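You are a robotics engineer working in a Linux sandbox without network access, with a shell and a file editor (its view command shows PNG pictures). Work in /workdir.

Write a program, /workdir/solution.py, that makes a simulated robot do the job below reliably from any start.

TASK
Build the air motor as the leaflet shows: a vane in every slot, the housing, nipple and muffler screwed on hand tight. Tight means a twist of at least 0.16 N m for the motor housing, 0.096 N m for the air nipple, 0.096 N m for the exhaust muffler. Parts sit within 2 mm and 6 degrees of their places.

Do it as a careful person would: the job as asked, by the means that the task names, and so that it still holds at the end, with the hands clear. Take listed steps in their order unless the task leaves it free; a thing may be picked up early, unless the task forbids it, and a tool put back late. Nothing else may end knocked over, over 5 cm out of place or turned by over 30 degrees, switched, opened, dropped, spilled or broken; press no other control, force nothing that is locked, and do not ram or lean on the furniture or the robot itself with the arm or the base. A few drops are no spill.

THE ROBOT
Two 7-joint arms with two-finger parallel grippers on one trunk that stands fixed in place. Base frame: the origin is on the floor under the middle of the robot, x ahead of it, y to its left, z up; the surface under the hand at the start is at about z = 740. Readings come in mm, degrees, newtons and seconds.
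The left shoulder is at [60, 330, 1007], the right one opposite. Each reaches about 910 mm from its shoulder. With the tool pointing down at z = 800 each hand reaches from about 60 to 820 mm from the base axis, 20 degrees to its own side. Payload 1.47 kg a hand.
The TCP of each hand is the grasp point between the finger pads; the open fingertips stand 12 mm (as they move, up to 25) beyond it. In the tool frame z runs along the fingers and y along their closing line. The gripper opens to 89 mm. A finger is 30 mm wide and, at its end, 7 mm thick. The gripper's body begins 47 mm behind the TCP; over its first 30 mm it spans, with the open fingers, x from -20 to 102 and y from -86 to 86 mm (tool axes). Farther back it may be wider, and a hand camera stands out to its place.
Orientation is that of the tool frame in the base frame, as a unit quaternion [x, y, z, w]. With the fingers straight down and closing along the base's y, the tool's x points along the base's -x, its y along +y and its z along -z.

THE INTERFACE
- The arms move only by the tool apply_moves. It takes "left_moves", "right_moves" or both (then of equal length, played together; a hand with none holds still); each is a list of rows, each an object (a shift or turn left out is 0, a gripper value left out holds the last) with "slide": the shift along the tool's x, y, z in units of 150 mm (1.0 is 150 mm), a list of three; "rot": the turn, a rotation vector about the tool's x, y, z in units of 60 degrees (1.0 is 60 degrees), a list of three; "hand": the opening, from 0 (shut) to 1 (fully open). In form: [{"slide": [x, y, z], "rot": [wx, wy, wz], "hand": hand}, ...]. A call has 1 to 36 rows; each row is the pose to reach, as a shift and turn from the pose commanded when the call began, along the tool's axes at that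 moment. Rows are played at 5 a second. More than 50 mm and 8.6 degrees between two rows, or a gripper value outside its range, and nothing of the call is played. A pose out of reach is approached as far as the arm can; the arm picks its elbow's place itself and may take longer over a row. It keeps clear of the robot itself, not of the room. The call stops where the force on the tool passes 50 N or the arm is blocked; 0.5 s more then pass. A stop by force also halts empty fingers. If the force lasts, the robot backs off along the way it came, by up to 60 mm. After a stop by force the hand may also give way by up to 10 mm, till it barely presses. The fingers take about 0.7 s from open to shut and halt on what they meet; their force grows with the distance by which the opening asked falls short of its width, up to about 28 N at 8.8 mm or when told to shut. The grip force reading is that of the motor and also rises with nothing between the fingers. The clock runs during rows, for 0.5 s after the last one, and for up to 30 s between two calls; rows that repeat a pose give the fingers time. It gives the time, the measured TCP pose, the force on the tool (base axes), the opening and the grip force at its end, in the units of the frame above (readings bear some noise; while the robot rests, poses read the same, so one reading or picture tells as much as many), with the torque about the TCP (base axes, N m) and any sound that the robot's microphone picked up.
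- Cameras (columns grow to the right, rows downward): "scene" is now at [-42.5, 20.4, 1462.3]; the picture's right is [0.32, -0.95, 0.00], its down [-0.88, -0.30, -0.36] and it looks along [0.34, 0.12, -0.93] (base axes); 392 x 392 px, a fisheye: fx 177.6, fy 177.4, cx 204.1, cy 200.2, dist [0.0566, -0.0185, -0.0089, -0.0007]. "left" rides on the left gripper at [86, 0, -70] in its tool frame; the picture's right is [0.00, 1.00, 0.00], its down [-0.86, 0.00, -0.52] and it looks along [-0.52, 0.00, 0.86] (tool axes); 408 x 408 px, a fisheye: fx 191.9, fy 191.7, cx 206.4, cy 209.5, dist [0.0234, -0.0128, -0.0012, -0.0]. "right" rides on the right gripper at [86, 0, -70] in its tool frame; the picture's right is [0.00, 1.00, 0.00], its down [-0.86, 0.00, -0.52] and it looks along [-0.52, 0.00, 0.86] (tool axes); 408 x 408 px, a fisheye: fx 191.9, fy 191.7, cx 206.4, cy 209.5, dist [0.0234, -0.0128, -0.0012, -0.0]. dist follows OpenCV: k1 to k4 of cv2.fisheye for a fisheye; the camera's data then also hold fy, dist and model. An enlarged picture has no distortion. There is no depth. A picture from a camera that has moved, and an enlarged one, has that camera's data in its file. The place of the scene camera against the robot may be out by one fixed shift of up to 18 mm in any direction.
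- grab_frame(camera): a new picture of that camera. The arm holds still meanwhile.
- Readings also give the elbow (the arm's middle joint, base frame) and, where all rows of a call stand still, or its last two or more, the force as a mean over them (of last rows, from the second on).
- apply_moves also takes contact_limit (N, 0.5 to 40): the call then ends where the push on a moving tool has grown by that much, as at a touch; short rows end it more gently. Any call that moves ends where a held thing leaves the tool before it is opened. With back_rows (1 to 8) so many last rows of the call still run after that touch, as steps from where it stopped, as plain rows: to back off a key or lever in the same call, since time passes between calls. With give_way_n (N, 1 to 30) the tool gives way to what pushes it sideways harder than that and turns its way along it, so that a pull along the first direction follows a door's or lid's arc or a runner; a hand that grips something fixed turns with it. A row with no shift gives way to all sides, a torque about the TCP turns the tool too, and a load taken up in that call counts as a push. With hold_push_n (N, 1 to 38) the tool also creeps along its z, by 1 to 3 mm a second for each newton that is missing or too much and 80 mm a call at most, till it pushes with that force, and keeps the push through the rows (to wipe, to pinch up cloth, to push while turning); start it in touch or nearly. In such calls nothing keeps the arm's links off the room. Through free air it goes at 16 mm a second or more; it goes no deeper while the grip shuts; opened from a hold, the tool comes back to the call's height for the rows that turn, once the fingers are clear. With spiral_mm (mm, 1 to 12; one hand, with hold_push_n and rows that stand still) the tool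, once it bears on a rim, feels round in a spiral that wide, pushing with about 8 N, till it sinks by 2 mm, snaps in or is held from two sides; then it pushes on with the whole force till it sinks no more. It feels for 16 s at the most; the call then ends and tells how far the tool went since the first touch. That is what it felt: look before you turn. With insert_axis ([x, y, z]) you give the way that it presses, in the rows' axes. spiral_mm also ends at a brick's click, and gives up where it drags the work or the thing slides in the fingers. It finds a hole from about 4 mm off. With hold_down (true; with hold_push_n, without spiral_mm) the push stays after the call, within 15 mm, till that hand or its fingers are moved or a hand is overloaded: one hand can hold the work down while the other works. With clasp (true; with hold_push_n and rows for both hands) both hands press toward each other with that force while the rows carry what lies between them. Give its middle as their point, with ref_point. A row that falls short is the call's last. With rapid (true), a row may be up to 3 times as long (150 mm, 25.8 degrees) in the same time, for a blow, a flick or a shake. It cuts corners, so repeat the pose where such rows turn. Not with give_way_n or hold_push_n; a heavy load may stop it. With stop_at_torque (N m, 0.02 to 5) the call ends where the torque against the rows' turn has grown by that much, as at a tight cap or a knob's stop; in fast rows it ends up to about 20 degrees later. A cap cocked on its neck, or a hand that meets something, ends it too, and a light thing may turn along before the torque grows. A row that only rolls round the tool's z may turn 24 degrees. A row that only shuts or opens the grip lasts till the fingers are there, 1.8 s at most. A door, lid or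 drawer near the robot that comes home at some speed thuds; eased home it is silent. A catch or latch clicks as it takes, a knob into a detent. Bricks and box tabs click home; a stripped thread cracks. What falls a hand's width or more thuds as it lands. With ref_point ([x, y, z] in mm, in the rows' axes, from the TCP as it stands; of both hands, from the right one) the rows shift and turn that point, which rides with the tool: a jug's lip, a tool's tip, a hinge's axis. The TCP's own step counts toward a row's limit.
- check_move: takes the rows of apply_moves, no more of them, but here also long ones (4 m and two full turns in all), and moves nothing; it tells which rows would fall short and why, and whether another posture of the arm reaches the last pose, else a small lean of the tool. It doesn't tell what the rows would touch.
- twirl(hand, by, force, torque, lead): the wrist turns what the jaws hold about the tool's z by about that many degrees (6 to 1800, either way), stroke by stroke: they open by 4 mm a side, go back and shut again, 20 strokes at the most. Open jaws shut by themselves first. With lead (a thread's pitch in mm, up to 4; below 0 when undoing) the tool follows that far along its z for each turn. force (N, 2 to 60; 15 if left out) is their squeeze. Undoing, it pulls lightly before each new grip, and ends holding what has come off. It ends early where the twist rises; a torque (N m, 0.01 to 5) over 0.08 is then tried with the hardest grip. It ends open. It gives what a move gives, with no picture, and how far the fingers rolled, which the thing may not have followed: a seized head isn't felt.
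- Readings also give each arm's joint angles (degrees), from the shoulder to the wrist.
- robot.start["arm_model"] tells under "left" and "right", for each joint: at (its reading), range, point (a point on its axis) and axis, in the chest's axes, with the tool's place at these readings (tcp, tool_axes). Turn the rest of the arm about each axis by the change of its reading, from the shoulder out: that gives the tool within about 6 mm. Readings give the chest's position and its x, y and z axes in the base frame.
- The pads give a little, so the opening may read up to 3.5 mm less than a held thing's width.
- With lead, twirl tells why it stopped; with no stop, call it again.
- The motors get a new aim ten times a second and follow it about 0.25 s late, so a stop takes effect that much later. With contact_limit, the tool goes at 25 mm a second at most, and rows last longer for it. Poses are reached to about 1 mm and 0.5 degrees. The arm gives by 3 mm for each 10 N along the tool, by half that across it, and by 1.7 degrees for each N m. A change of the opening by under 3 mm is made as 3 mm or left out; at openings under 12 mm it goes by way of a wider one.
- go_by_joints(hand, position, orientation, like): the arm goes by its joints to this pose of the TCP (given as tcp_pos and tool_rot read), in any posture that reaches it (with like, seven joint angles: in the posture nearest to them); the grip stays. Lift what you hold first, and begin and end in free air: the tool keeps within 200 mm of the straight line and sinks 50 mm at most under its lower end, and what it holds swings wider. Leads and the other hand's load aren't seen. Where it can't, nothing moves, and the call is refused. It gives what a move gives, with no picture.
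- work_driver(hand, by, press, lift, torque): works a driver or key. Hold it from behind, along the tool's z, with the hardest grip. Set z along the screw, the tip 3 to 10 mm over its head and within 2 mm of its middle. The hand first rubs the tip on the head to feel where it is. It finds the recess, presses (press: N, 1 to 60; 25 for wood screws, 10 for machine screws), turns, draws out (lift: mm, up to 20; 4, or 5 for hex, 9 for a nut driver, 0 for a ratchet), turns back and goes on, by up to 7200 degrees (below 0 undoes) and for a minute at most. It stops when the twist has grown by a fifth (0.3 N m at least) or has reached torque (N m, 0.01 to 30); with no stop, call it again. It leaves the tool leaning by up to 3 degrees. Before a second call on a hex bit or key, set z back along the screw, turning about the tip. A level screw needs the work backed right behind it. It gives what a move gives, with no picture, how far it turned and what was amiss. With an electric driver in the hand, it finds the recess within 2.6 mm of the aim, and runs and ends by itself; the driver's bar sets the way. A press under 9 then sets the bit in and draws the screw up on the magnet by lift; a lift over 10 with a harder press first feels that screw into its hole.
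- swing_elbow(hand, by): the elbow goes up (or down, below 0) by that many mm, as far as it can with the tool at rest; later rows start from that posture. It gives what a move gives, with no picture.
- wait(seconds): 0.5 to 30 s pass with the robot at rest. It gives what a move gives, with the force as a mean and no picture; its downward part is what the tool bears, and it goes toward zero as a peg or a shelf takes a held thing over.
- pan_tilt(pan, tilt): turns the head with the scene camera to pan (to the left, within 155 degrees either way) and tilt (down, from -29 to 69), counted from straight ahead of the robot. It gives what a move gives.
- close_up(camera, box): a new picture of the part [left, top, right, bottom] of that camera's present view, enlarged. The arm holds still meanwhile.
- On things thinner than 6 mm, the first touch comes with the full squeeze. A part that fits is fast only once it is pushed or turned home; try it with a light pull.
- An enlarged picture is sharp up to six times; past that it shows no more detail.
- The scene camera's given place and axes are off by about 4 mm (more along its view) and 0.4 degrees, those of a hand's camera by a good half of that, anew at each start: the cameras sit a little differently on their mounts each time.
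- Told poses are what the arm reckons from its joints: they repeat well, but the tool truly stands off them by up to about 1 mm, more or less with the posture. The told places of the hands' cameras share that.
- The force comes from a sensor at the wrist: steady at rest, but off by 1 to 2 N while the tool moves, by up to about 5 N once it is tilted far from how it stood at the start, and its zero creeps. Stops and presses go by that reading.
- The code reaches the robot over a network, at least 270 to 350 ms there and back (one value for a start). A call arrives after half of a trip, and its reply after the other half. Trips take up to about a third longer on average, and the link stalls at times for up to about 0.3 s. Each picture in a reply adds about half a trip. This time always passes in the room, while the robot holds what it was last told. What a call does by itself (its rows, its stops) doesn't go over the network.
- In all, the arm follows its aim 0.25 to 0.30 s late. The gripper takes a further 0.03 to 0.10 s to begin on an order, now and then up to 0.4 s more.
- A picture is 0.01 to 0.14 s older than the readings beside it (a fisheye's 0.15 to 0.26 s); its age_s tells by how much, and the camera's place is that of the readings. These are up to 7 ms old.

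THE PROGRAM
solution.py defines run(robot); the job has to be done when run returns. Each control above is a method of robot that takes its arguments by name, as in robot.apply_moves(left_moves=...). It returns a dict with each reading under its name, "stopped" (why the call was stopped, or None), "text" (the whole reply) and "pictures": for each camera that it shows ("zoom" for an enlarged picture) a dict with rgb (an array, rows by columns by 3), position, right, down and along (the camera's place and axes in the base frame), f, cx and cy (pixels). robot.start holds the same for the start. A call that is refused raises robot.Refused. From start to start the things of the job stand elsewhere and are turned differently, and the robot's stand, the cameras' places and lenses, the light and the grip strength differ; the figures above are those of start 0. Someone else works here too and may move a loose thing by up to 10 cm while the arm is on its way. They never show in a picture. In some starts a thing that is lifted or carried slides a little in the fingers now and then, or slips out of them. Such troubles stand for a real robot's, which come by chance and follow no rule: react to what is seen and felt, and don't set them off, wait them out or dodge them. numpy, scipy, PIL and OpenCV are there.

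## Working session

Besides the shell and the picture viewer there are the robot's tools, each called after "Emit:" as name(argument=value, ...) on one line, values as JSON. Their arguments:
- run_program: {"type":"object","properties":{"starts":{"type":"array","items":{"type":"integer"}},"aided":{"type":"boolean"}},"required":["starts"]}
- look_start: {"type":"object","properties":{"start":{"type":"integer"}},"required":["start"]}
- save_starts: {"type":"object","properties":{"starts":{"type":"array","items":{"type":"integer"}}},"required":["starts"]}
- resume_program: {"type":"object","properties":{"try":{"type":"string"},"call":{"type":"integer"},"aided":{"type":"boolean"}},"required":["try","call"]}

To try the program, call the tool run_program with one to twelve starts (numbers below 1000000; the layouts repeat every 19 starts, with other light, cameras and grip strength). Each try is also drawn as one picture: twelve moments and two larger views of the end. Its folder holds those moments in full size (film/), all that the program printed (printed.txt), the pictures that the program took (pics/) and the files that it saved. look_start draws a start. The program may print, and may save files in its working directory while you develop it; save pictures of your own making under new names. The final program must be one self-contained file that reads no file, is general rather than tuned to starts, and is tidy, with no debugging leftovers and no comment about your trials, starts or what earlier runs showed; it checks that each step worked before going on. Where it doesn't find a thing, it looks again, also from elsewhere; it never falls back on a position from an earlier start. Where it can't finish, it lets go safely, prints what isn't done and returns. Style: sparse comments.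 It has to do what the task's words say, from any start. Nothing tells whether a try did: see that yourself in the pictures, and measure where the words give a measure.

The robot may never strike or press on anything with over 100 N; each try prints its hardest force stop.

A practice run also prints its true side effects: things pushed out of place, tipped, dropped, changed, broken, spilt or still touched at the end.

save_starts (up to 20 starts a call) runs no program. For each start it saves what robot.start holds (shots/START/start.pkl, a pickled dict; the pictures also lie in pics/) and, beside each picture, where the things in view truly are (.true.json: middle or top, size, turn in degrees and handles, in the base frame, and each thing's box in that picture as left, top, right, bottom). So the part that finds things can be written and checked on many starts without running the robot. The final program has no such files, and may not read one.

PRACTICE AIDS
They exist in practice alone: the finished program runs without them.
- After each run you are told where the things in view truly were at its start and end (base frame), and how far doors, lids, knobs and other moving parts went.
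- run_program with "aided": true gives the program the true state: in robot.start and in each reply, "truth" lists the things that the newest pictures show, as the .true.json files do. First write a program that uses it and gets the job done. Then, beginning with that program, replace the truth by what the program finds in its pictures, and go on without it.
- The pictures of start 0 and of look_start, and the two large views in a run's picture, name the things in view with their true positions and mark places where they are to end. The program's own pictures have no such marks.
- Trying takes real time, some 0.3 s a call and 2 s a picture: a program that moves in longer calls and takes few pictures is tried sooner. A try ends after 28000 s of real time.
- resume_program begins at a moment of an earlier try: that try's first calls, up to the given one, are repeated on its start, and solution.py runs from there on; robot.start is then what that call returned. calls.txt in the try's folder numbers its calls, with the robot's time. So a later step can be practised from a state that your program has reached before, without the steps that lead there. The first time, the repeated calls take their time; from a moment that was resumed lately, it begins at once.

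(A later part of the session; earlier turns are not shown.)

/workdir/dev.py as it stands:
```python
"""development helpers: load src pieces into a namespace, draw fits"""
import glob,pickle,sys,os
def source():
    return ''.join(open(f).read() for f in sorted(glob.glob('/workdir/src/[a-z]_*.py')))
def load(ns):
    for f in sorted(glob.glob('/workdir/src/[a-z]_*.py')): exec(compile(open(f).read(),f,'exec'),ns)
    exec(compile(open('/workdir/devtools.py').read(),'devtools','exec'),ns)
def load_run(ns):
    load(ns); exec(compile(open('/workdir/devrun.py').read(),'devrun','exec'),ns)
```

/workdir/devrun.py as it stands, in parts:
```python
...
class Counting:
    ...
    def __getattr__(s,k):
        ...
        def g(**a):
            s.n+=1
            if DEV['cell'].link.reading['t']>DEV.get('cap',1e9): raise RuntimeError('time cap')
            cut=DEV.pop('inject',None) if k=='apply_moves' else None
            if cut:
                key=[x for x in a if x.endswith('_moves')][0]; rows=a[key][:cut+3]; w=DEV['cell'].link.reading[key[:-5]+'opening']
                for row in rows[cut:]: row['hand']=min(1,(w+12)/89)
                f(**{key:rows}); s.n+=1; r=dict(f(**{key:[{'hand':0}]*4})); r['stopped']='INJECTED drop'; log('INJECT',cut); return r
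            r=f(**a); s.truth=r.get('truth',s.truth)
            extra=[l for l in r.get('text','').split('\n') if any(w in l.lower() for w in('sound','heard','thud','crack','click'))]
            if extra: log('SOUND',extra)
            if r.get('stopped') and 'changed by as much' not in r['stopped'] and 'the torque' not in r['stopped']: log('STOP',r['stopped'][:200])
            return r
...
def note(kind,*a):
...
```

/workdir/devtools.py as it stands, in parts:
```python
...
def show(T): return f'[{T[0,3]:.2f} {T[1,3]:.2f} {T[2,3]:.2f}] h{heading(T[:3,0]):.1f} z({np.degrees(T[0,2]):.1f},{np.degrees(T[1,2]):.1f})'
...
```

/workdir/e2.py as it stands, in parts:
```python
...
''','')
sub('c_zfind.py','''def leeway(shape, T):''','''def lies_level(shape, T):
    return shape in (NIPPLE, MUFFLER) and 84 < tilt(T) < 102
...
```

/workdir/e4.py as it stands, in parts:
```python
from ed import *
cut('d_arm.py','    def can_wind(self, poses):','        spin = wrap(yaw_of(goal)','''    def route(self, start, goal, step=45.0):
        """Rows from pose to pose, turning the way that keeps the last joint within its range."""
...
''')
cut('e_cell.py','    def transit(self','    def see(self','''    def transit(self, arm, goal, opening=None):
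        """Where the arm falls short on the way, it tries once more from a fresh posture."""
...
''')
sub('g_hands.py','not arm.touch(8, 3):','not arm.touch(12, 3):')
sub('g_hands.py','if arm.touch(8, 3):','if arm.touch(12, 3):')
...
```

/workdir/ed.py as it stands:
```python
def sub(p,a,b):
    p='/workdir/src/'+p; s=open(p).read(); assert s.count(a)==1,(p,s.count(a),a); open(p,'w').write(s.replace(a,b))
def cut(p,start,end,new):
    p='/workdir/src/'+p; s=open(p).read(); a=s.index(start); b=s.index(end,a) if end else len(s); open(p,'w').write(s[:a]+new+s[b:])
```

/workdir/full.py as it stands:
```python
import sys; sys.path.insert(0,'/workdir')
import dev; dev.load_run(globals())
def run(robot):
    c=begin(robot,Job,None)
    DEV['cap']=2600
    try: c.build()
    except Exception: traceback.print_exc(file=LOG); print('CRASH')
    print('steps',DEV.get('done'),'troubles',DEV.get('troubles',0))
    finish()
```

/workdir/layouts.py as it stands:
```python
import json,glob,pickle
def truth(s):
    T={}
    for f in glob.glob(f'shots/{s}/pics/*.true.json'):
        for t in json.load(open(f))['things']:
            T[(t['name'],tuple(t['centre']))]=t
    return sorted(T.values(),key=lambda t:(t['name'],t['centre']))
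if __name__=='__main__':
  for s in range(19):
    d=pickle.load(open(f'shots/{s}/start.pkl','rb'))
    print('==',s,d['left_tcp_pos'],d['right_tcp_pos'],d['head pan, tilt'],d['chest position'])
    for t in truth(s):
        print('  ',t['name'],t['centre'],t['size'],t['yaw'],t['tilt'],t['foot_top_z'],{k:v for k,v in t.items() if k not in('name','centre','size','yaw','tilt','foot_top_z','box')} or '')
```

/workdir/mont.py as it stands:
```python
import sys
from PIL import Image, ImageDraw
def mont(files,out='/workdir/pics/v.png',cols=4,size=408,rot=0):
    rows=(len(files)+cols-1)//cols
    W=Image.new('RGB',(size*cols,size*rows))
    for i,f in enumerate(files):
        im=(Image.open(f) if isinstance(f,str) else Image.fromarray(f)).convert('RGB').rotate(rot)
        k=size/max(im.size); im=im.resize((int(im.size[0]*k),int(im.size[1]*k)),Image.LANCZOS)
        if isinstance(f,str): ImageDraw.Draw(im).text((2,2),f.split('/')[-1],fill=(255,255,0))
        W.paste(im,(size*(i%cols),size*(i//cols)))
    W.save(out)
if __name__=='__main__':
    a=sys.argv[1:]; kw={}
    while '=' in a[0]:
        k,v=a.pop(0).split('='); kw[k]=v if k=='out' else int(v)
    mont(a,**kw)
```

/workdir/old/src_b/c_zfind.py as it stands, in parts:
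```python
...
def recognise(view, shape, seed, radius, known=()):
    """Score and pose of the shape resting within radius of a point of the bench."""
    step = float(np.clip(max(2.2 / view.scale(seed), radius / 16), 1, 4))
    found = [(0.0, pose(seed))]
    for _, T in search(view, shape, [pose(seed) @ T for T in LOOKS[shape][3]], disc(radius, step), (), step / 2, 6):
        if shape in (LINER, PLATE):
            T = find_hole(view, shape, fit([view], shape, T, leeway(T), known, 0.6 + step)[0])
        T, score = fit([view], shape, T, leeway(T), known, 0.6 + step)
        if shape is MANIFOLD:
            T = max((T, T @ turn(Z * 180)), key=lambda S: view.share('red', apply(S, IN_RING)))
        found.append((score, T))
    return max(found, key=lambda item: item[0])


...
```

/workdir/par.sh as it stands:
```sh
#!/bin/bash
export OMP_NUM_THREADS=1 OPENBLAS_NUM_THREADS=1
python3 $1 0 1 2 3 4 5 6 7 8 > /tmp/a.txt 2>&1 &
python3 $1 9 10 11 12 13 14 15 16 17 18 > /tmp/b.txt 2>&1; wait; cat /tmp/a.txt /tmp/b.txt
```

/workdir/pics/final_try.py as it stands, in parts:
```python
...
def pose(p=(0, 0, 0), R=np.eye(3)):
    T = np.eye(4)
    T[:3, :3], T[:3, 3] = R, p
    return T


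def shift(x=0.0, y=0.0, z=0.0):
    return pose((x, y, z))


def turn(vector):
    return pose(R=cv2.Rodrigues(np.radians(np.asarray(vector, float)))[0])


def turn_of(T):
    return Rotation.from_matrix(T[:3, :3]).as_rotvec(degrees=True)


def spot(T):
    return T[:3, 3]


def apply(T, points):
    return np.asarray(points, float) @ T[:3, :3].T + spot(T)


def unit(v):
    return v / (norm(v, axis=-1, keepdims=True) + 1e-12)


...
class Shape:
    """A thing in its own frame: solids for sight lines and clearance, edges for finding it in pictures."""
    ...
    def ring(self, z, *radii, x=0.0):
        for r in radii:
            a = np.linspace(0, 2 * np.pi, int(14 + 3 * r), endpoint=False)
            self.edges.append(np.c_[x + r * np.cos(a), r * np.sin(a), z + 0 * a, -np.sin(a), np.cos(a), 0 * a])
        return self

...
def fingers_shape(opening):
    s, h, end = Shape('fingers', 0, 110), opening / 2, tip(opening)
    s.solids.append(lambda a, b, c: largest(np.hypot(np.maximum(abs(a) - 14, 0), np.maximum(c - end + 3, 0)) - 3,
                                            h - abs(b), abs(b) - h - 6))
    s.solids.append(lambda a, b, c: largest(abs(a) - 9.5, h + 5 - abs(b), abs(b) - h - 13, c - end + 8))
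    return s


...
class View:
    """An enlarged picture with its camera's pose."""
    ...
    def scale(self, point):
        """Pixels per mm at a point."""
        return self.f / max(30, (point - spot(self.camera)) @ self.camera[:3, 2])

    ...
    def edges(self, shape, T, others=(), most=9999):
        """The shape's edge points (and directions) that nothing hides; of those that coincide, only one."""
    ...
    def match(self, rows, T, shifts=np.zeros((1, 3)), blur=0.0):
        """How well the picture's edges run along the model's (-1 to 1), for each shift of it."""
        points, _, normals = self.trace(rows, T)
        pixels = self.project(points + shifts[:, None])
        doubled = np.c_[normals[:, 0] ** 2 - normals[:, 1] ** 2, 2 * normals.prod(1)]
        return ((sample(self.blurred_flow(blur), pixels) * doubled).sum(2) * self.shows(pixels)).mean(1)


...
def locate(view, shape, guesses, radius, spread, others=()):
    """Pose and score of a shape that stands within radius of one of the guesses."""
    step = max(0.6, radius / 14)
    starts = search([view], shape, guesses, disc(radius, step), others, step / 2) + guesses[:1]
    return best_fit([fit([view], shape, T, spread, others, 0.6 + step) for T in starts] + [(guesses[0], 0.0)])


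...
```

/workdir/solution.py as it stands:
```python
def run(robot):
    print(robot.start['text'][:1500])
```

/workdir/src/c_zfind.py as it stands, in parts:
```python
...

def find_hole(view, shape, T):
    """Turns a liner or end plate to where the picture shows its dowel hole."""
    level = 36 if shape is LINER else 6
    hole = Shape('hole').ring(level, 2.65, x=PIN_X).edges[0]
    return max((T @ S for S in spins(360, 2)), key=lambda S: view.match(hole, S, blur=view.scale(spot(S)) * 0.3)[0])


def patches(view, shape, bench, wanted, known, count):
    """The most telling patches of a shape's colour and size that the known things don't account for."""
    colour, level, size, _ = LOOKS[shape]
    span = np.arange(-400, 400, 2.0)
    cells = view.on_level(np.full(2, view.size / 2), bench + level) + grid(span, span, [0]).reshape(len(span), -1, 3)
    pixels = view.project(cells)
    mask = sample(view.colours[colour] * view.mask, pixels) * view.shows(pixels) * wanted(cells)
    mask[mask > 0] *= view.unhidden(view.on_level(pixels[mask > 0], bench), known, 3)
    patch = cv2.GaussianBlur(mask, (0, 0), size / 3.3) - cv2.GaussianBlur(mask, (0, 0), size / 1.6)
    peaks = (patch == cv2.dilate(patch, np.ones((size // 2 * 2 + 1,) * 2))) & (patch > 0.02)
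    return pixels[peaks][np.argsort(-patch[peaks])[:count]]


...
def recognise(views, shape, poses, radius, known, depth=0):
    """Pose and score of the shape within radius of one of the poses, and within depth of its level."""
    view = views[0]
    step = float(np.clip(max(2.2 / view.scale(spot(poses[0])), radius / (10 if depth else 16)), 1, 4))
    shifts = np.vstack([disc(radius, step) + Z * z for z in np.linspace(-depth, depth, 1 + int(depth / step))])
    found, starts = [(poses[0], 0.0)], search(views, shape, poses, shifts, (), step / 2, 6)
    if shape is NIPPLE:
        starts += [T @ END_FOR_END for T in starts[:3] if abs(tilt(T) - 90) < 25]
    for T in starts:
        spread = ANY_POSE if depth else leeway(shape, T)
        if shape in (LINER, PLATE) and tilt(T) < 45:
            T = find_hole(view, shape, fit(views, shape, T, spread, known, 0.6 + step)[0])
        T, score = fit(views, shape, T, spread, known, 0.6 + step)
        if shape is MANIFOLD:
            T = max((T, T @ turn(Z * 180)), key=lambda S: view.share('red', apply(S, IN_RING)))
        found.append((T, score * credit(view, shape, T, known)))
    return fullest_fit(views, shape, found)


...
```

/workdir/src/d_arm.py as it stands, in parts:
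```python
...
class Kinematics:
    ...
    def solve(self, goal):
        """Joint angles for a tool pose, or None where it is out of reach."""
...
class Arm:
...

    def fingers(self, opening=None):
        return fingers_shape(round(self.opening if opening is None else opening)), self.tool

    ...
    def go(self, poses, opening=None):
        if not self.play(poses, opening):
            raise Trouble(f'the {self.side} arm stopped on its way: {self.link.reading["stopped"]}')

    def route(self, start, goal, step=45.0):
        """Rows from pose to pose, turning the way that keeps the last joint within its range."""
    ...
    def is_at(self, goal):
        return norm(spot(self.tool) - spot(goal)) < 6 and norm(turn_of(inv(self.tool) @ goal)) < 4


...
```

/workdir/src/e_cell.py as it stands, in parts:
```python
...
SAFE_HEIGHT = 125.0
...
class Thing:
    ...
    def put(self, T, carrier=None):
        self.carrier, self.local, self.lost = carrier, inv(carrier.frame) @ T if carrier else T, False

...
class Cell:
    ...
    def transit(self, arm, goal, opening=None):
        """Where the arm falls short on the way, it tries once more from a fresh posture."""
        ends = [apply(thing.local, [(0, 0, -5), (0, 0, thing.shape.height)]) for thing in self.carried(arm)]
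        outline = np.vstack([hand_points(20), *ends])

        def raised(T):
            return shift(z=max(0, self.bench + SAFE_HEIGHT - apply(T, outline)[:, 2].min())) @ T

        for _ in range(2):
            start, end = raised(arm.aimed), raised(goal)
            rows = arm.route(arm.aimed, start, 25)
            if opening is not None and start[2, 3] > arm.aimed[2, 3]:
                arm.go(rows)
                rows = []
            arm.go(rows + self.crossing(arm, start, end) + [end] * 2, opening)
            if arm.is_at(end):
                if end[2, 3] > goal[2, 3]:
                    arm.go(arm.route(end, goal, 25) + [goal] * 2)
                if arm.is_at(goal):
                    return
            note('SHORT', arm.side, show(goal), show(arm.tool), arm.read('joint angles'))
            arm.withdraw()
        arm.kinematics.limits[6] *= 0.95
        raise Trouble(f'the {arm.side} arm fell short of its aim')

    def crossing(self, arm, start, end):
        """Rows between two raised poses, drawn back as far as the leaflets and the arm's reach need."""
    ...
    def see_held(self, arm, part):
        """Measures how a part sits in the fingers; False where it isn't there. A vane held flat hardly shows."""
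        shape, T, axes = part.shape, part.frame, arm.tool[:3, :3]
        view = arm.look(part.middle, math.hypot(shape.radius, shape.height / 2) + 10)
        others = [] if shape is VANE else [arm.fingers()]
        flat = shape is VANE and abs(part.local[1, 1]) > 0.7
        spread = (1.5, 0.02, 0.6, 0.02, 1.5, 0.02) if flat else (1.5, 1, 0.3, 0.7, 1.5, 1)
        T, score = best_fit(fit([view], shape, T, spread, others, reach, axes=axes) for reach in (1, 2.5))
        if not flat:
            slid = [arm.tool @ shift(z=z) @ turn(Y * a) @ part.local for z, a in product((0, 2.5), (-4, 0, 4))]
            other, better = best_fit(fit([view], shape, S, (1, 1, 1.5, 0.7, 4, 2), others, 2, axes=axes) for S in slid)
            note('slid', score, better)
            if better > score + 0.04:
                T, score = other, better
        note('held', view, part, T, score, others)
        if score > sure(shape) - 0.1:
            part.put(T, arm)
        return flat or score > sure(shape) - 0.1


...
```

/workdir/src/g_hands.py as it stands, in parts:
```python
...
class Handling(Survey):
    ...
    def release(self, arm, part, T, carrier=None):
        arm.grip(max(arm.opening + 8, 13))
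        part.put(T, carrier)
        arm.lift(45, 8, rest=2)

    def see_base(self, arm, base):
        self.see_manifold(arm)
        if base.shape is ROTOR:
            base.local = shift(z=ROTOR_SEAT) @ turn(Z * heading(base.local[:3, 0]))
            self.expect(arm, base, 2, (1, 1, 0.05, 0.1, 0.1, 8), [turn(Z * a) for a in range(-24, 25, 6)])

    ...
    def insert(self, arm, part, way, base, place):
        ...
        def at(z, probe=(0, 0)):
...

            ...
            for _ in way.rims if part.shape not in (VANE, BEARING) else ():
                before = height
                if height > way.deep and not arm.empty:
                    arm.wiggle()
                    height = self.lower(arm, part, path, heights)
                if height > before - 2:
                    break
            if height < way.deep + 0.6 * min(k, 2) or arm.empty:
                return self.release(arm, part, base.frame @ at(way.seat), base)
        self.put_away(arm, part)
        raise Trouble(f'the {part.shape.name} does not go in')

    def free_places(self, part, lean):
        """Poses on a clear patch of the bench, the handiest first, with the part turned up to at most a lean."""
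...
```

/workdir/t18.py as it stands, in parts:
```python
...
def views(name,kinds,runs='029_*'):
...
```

```bash
cd /workdir && awk '/===== 8 /,/===== 9 /' runs/043_start79/log.txt | grep -v slid | sed 's/stopped in row.*//' | cut -c1-130 | head -64
```

```text
[220 427s] ===== 8 vane 5 [ -28.  -42.    1. -117.] [-147.  -70.  116.   60.]
[220 427s] STATE 
[220 427s] plan vane right [602.36 121.33 796.03] h179.9 z(0.0,-0.0) [718.68 -76.55 835.39] h-0.0 z(-0.0,-0.0)
[224 441s] see vane 0.85 [610.10 120.18 743.88] h-0.4 z(0.2,0.0) d [ -1.25 -55.14   3.9 ] r [-0.   0.2 -0.4]
[226 445s] down off [-0.07 -0.46  0.27] [ 0.  0. -0.] F [-0.2  0.2 -0.1] 
[227 447s] grip off [-0.07 -0.46  0.27] [ 0.   0.1 -0. ] F [-0.3  0.1  0. ] 2.7 
[229 448s] SOUND ['heard: thud']
[229 448s] STOP 
[229 451s] TROUBLE the right arm stopped on its way: 
[236 463s] confirm vane 0.92 [574.69 115.92 743.95] h8.9 z(8.6,-56.5) d [-2.45 15.73  3.95] r [86.2  3.7  9.9]
[247 488s] inspect vane 0.93 [579.05 81.08 741.45] h-171.0 z(-8.9,56.6) seed [574.69 115.92 743.95]
[247 488s] plan vane left [565.31 96.93 766.29] h9.0 z(49.0,7.7) [582.14 -65.44 766.29] h-30.0 z(43.0,-24.8)
[251 514s] see vane 0.92 [573.41 115.80 741.49] h-170.7 z(9.2,-56.5) d [-0.09 -0.45 -0.01] r [-0.   0.   0.3]
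[253 518s] down off [0.28 0.06 0.12] [-0.   0.1 -0.3] F [-1.6  0.6 -0.2] 
[255 521s] touch off [-0.12 -0.34  0.82] [-0.3 -0.4 -0.3] F [-2.8  0.7  2.2] 
[257 524s] grip off [-0.42 -2.24  1.52] [-0.3 -0.1 -0.4] F [-3.6 -1.5  3.7] 32.8 
[258 524s] STOP 
[258 525s] TROUBLE the left arm stopped on its way: 
[265 536s] confirm vane 0.92 [581.17 80.54 736.48] h-171.5 z(-9.5,53.1) d [  1.91 -14.95  -3.52] r [  13.3 -100.3 -143.6]
[276 560s] inspect vane 0.90 [575.02 114.63 740.35] h8.2 z(8.2,-56.7) seed [581.17  80.54 736.48]
[276 560s] plan vane left [566.58 95.42 766.29] h8.2 z(49.1,7.1) [582.14 -65.44 766.29] h-30.0 z(43.0,-24.8)
[280 586s] see vane 0.93 [574.59 114.48 741.51] h8.2 z(8.2,-56.7) d [-0.43 -0.15  0.01] r [ 0.  0. -0.]
[282 590s] down off [-0.14 -0.18  0.3 ] [-0.1 -0.   0.1] F [-1.5  0.4 -0.3] 
[284 593s] touch off [-0.64 -0.78  0.2 ] [-0.1  0.1 -0. ] F [-3.3  0.7  2.6] 
[286 596s] grip off [-1.74 -2.98 -0.6 ] [-0.4 -0.  -0.4] F [-6.  -2.2  2.7] 35.5 
[290 603s] held vane 0.81 [599.70 -55.83 775.97] h-29.7 z(-28.4,-49.8) d [0.1  0.06 0.05] r [ 0.4 -1.1 -0.8]
[292 608s] lower off [ 0.05 -0.11  3.84] [ 0.1  0.1 -0.1] F [-0.2  0.6  0.4] -0.17 
[298 621s] confirm vane 0.89 [583.30 -86.17 742.67] h150.3 z(28.2,49.9) d [ -5.6  -11.81   2.67] r [ 20.4 108.3 106.6]
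[309 645s] inspect vane 0.84 [582.84 -86.41 740.92] h150.5 z(28.2,49.9) seed [583.3  -86.17 742.67]
[309 645s] plan vane right [585.18 -82.27 770.36] h60.5 z(14.1,24.9) [566.02 -70.99 768.67] h-0.0 z(49.6,-0.0)
[313 672s] see vane 0.69 [600.89 -55.38 741.52] h150.5 z(-28.2,-49.9) d [0.51 0.05 0.02] r [-0. -0. -0.]
[315 677s] down off [ 0.12  0.12 -0.08] [ 0.4 -0.1  0.3] F [-0.5  0.1  0.4] 
[317 680s] touch off [ 0.32  0.42 -0.98] [ 0.5 -0.2  0.3] F [-2.1 -0.2  4.1] 
[319 683s] grip off [ 0.22  0.82 -1.18] [ 0.4 -0.2 -0.1] F [-1.6  0.6  4.1] 10.4 
[323 691s] held vane 0.72 [606.48 -71.58 797.73] h89.8 z(-47.5,0.2) d [ 1.82  0.01 -1.88] r [-0.1  3.9 -0. ]
[325 696s] lower off [ 0.55 -0.17  3.57] [-0.2 -0.3 -0.3] F [0.1 0.1 0.5] -0.2 
[331 707s] confirm vane 0.91 [610.77 -70.28 748.29] h-90.5 z(-57.3,0.4) d [22.82  0.16  8.29] r [ 71.5 -67.6 -72.5]
[342 730s] inspect vane 0.84 [611.72 -71.20 742.11] h-90.0 z(-57.3,0.1) seed [610.77 -70.28 748.29]
[342 730s] plan vane left [580.88 -71.16 770.36] h179.9 z(28.6,-0.0) [562.89 -70.99 770.85] h-0.0 z(49.6,0.0)
[346 757s] see vane 0.87 [611.46 -71.51 741.50] h-90.3 z(-57.3,0.3) d [-0.26 -0.32  0.  ] r [-0.  -0.  -0.2]
[348 761s] down off [0.48 0.47 0.25] [ 0.1 -0.1  0.2] F [-0.7  0.9 -0.1] 
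[350 764s] touch off [ 0.48  0.27 -1.25] [ 0.  -0.3  0.2] F [-1.8  1.5  3.2] 
[352 767s] grip off [ 0.48  0.27 -1.35] [-0.1  0.2  0.2] F [-0.3  1.2  3.3] 10.4 
[357 781s] held vane 0.88 [591.89 -70.51 775.12] h89.9 z(-0.7,-0.1) d [ 0.12 -0.08 -0.06] r [0.2 0.4 0. ]
[359 786s] lower off [ 0.49 -0.26  4.  ] [-0.  -0.8 -0. ] F [-1.   0.9  0.3] 0.4 
[365 799s] confirm vane 0.00 [586.62 132.01 744.92] h90.0 z(0.0,-56.4) d [-26.    11.03  -9.08] r [ 61.9 -61.9  73.7]
[366 799s] confirm vane 0.76 [592.81 -70.98 736.71] h-89.2 z(0.4,-0.7) d [ 1.06  0.01 -3.29] r [  0.3   0.8 -89.2]
[377 834s] inspect vane 0.76 [592.36 -71.08 739.92] h88.3 z(0.4,0.4) seed [592.81 -70.98 736.71]
[377 834s] plan vane right [592.23 -79.95 792.14] h-91.7 z(0.0,0.0) [718.68 -76.55 835.39] h-0.0 z(-0.0,-0.0)
[381 855s] see vane 0.87 [592.99 -71.30 740.00] h89.5 z(-0.1,0.0) d [ 0.5  -0.35  0.  ] r [-0.  -0.1  1.2]
[383 860s] down off [ 0.21 -0.1  -0.25] [ 0.2 -0.1 -0. ] F [-0.1 -0.1 -0.2] 
[384 861s] grip off [ 0.21 -0.   -0.15] [-0.2 -0.1 -0. ] F [-0.3  0.1 -0.3] 3.2 
[388 870s] held vane 0.63 [709.10 -76.40 836.19] h-180.0 z(0.1,0.1) d [-1.3  -0.   -0.07] r [0. 0. 0.]
[389 870s] see manifold 0.92 [695.43 -77.25 739.70] h89.7 z(0.0,-0.0) d [ 0.14 -0.13  0.14] r [ 0. -0. -0.]
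[390 870s] see rotor 0.94 [695.67 -77.08 766.30] h179.8 z(0.0,0.0) d [ 0.17 -0.24 26.6 ] r [-0.   0.  -0.1]
[390 870s] align off [-1.22  0.87 -0.12] [-0.1  0.1  0.2] F [-0.3 -0.1 -0.5] 1.48 
[393 876s] see manifold 0.91 [695.39 -77.19 739.76] h89.7 z(0.0,0.0) d [-0.04  0.06  0.06] r [-0.  0.  0.]
[394 876s] see rotor 0.63 [695.30 -76.56 766.36] h-167.5 z(0.0,-0.0) d [ 0.62  0.1  26.6 ] r [ 0.  -0.  12.7]
[394 876s] align off [ 1.33 -5.72  0.03] [ -0.1   0.1 -12.9] F [-0.2  0.2 -0.3] 3.67 
[396 878s] see manifold 0.92 [695.49 -77.19 739.81] h89.7 z(0.0,0.0) d [ 0.1  -0.01  0.05] r [ 0. -0.  0.]
[397 878s] see rotor 0.75 [695.67 -76.73 766.41] h-178.5 z(0.0,0.0) d [ 0.46 -0.18 26.6 ] r [ -0.   0. -11.]
[397 878s] align off [-0.91  5.28 -0.12] [-0.1 -0.  10.7] F [-0.4 -0.1 -0.6] 3.31 
[399 881s] see manifold 0.91 [695.20 -77.30 739.85] h89.7 z(0.0,0.0) d [-0.29 -0.1   0.04] r [-0.  0.  0.]
[400 881s] see rotor 0.87 [695.16 -76.94 766.45] h179.5 z(0.0,0.0) d [ 0.35  0.06 26.6 ] r [-0. -0. -2.]
```

```bash
cd /workdir && python3 mont.py cols=3 size=440 runs/043_start79/o390.jpg runs/043_start79/o394.jpg runs/043_start79/o397.jpg; cat > t33.py <<'E'
from fake import *
SH={v.name:v for v in globals().values() if isinstance(v,Shape)}
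for rec in pickle.load(open('runs/043_start79/views.pkl','rb')):
    if rec[0] in(394,397,400) and rec[2]=='rotor':
        n,kind,name,d,T0,T,others,arms=rec; view=View(*d)
        tool,op=min(arms,key=lambda a:norm(spot(a[0])-spot(T)))
        oth=[(fingers_shape(round(op)) if k=='fingers' else SH[k],S) for k,S in others]
        G=shift(695.67,-77.08,766.3)@turn(Z*179.8)
        S,sc=locate(view,ROTOR,[G@turn(Z*a) for a in sorted(range(-24,25,6),key=abs)],2,(1,1,.05,.1,.1,8),oth); print(n,show(S),sc,len(view.edges(ROTOR,S,oth)))
E
python3 t33.py; grep -h "see rotor" runs/04[13]*/log.txt | awk '{print $5}' | sort -n | awk '{a[NR]=$1}END{print NR,a[1],a[3],a[6],a[10],a[20],a[40],a[int(NR/2)]}'
```

```text
394 [695.41 -76.56 766.30] h179.2 z(-0.0,-0.0) 0.9226718252724027 46
397 [695.66 -76.76 766.30] h178.7 z(0.0,0.0) 0.8421479836487826 46
400 [695.07 -76.94 766.30] h179.5 z(-0.0,0.0) 0.867273040920799 50
299 0.02 0.63 0.72 0.76 0.79 0.82 0.92
```

View /workdir/pics/v.png

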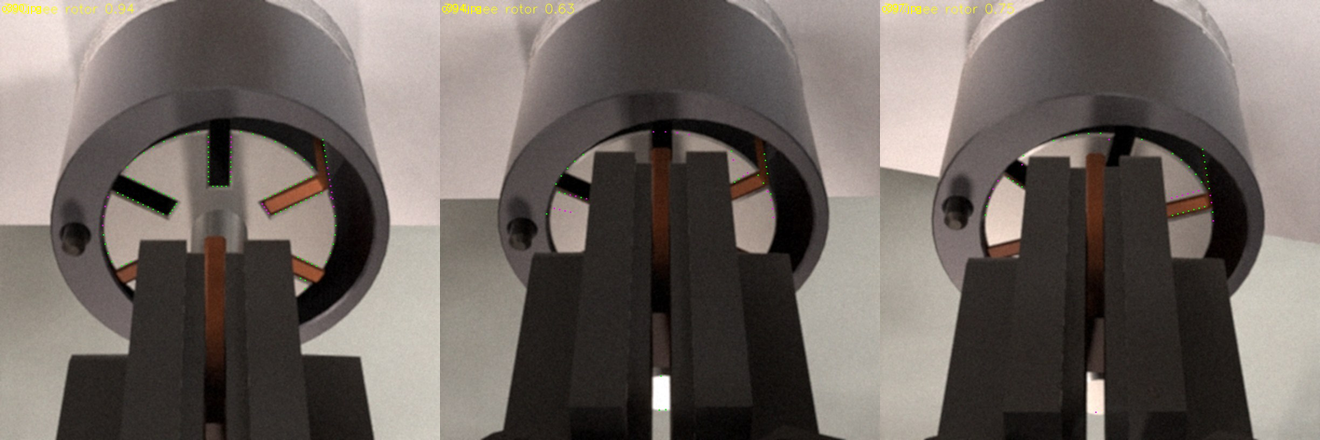

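```bash
cd /workdir && python3 - <<'E'
from ed import *
sub('g_hands.py','[turn(Z * a) for a in range(-24, 25, 6)])','[turn(Z * a) for a in sorted(range(-24, 25, 6), key=abs)])')
cut('c_zfind.py','def find_hole','def patches','''def hole_score(view, shape, T):
    """How well a picture shows the dowel hole of a liner or end plate where a pose has it."""
    hole = Shape('hole').ring(36 if shape is LINER else 6, 2.65, x=PIN_X).edges[0]
    return view.match(hole, T, blur=view.scale(spot(T)) * 0.25)[0]


def find_hole(view, shape, T, angles):
    return max((T @ turn(Z * a) for a in angles), key=lambda S: hole_score(view, shape, S))


''')
sub('c_zfind.py','0.6 + step)[0])\n','0.6 + step)[0], range(0, 360, 2))\n')
sub('e_cell.py','''        note('held', view''','''        if shape in (LINER, PLATE):
            turned = find_hole(view, shape, T, np.arange(-10, 10.1, 0.5))
            note('hole', turn_of(inv(T) @ turned)[2], hole_score(view, shape, turned), hole_score(view, shape, T))
            if hole_score(view, shape, turned) > max(0.22, hole_score(view, shape, T) + 0.1):
                T = turned
        note('held', view''')
sub('g_hands.py','''                return self.release(arm, part, base.frame @ at(way.seat), base)
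''','''                return self.release(arm, part, base.frame @ at(way.seat), base)
            if part.shape is VANE and not k and height > way.rims[0] + 1.8:
                # Meeting the rotor early, the vane must have slid down in the fingers.
                part.put(shift(z=way.rims[0] + 0.6 - height) @ part.frame, arm)
''')
sub('d_arm.py','''    def fingers(self''','''    def within_reach(self, tool):
        """A tool pose, drawn toward the shoulder as far as it is beyond the stretched arm."""
        inward = unit((self.kinematics.shoulder - spot(tool)) * [1, 1, 0])
        drawn = (pose(inward * step) @ tool for step in range(0, 40, 4))
        return next((T for T in drawn if self.kinematics.solve(pose(-3 * inward) @ T) is not None), tool)

    def fingers(self''')
cut('e_cell.py','        def raised(T):','            note(\'SHORT\'','''        def ascent(T):
            top = shift(z=max(0, self.bench + SAFE_HEIGHT - apply(T, outline)[:, 2].min())) @ T
            return [T] + [arm.within_reach(S) for S in arm.route(T, top, 25) if top[2, 3] > T[2, 3]]

        for _ in range(2):
            up, down = ascent(arm.aimed), ascent(goal)[::-1]
            if opening is not None and up[1:]:
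                arm.go(up[1:])
                up = up[-1:]
            arm.go(up[1:] + self.crossing(arm, up[-1], down[0]) + down[:1] * 2, opening)
            if arm.is_at(down[0]):
                if down[1:]:
                    arm.go(down[1:] + [goal] * 2)
                if arm.is_at(goal):
                    return
''')
E
sed -n '/def transit/,/def see(/p' src/e_cell.py; python3 lint.py
```

```text
    def transit(self, arm, goal, opening=None):
        """Where the arm falls short on the way, it tries once more from a fresh posture."""
        ends = [apply(thing.local, [(0, 0, -5), (0, 0, thing.shape.height)]) for thing in self.carried(arm)]
        outline = np.vstack([hand_points(20), *ends])

        def ascent(T):
            top = shift(z=max(0, self.bench + SAFE_HEIGHT - apply(T, outline)[:, 2].min())) @ T
            return [T] + [arm.within_reach(S) for S in arm.route(T, top, 25) if top[2, 3] > T[2, 3]]

        for _ in range(2):
            up, down = ascent(arm.aimed), ascent(goal)[::-1]
            if opening is not None and up[1:]:
                arm.go(up[1:])
                up = up[-1:]
            arm.go(up[1:] + self.crossing(arm, up[-1], down[0]) + down[:1] * 2, opening)
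            if arm.is_at(down[0]):
                if down[1:]:
                    arm.go(down[1:] + [goal] * 2)
                if arm.is_at(goal):
                    return
            note('SHORT', arm.side, show(goal), show(arm.tool), arm.read('joint angles'))
            arm.withdraw()
        arm.kinematics.limits[6] *= 0.95
        raise Trouble(f'the {arm.side} arm fell short of its aim')

    def crossing(self, arm, start, end):
        """Rows between two raised poses, drawn back as far as the leaflets and the arm's reach need."""
        for back in (0, 40, 90, 150, 220):
            a, b = shift(-back) @ start, shift(-back) @ end
            rows = arm.route(a, b)
            if self.clear_of_stands(rows) and all(arm.kinematics.slack(T) > 0 for T in rows[::3]):
                break
        return arm.route(start, a) + rows + arm.route(b, end) if back else rows

    def see(self, arm, thing, radius=8.0, spread=None, guesses=(np.eye(4),)):
undefined note in transit
undefined show in transit
undefined note in see
undefined note in see_held
undefined note in inspect
undefined note in pick_out
undefined note in candidates
undefined note in find_again
undefined note in seize
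undefined note in feel_top
undefined note in descend
undefined note in pick
undefined show in pick
undefined note in lower
undefined note in align
undefined note in drag
undefined note in height_of
undefined note in press
undefined note in screw
undefined note in tighten
undefined note in persist
undefined DEV in build
undefined note in build
unused globals ['Job']
unused methods ['build']
unknown attrs []
long lines [] lines 1914
```

```bash
cd /workdir && sed -i 's/solve(pose(-3 \* inward) @ T)/solve(pose(-5 * inward) @ T)/' src/d_arm.py && cat > t34.py <<'E'
from fake import *
import glob,sys
SH={s.name:s for s in (PLATE,LINER)}
for f in sorted(glob.glob('runs/0[34][1239]*/views.pkl')):
    out=[]
    for rec in pickle.load(open(f,'rb')):
        if rec[1]!='held' or rec[2] not in SH: continue
        n,kind,name,d,T0,T,others,arms=rec; shape=SH[name]; view=View(*d)
        S=find_hole(view,shape,T,np.arange(-10,10.1,.5)); a,b=hole_score(view,shape,S),hole_score(view,shape,T)
        if a>max(.15,b+.07): out.append(f'{n}:{name[0]} {turn_of(inv(T)@S)[2]:.1f} {a:.2f}/{b:.2f}'+('*' if a>max(.22,b+.1) else ''))
    if out: print(f[5:16],'; '.join(out),flush=True)
E
python3 t34.py
```

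```text
032_start47 79:l 1.0 0.72/0.61*; 82:l 1.5 0.72/0.60*
032_start49 101:l 1.0 0.86/0.79; 105:l 1.0 0.84/0.73*
032_start50 80:l 1.0 0.72/0.64; 84:l 1.0 0.72/0.60*
032_start60 110:l -1.0 0.88/0.75*; 113:l -1.5 0.89/0.77*
033_start0/ 142:l 1.5 0.66/0.50*; 145:l 1.0 0.65/0.55*
033_start6/ 124:l 1.0 0.88/0.78*
039_start58 412:l -2.0 0.50/0.37*
039_start59 96:l -1.5 0.87/0.68*; 99:l -1.5 0.86/0.70*
039_start61 112:l 1.0 0.74/0.64*
039_start63 189:l 1.0 0.69/0.59
041_start68 79:l 3.5 0.66/0.20*; 83:l 3.5 0.67/0.14*
043_start71 123:l 1.5 0.75/0.56*; 127:l 1.5 0.75/0.55*; 416:e -4.0 0.29/0.06*; 419:e -5.5 0.29/-0.01*; 425:e -5.0 0.49/0.08*
043_start78 77:l -1.5 0.84/0.66*; 81:l -1.5 0.84/0.69*; 263:e 2.0 0.30/0.22; 267:e 2.0 0.30/0.21
```

```bash
cd /workdir && sed -i "s/DEV\['cap'\]=2600/DEV['cap']=4000/" full.py && cp full.py solution.py && sed -i "s/and 'the torque' not in r\['stopped'\]: log('STOP',r\['stopped'\]\[:200\])/and 'the torque' not in r['stopped']: log('STOP',r['stopped'][:200])\n            short=[l for l in r.get('text','').split('\\\\n') if 'out of reach' in l]\n            if short: log('REACH',short[0][:220])/" devrun.py && sed -n 14,22p devrun.py && ./par.sh t8.py 2>&1 | cut -c1-250 | grep -c NONE
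```

```text
                f(**{key:rows}); s.n+=1; r=dict(f(**{key:[{'hand':0}]*4})); r['stopped']='INJECTED drop'; log('INJECT',cut); return r
            r=f(**a); s.truth=r.get('truth',s.truth)
            extra=[l for l in r.get('text','').split('\n') if any(w in l.lower() for w in('sound','heard','thud','crack','click'))]
            if extra: log('SOUND',extra)
            if r.get('stopped') and 'changed by as much' not in r['stopped'] and 'the torque' not in r['stopped']: log('STOP',r['stopped'][:200])
            short=[l for l in r.get('text','').split('\n') if 'out of reach' in l]
            if short: log('REACH',short[0][:220])
            return r
        return g
0
```

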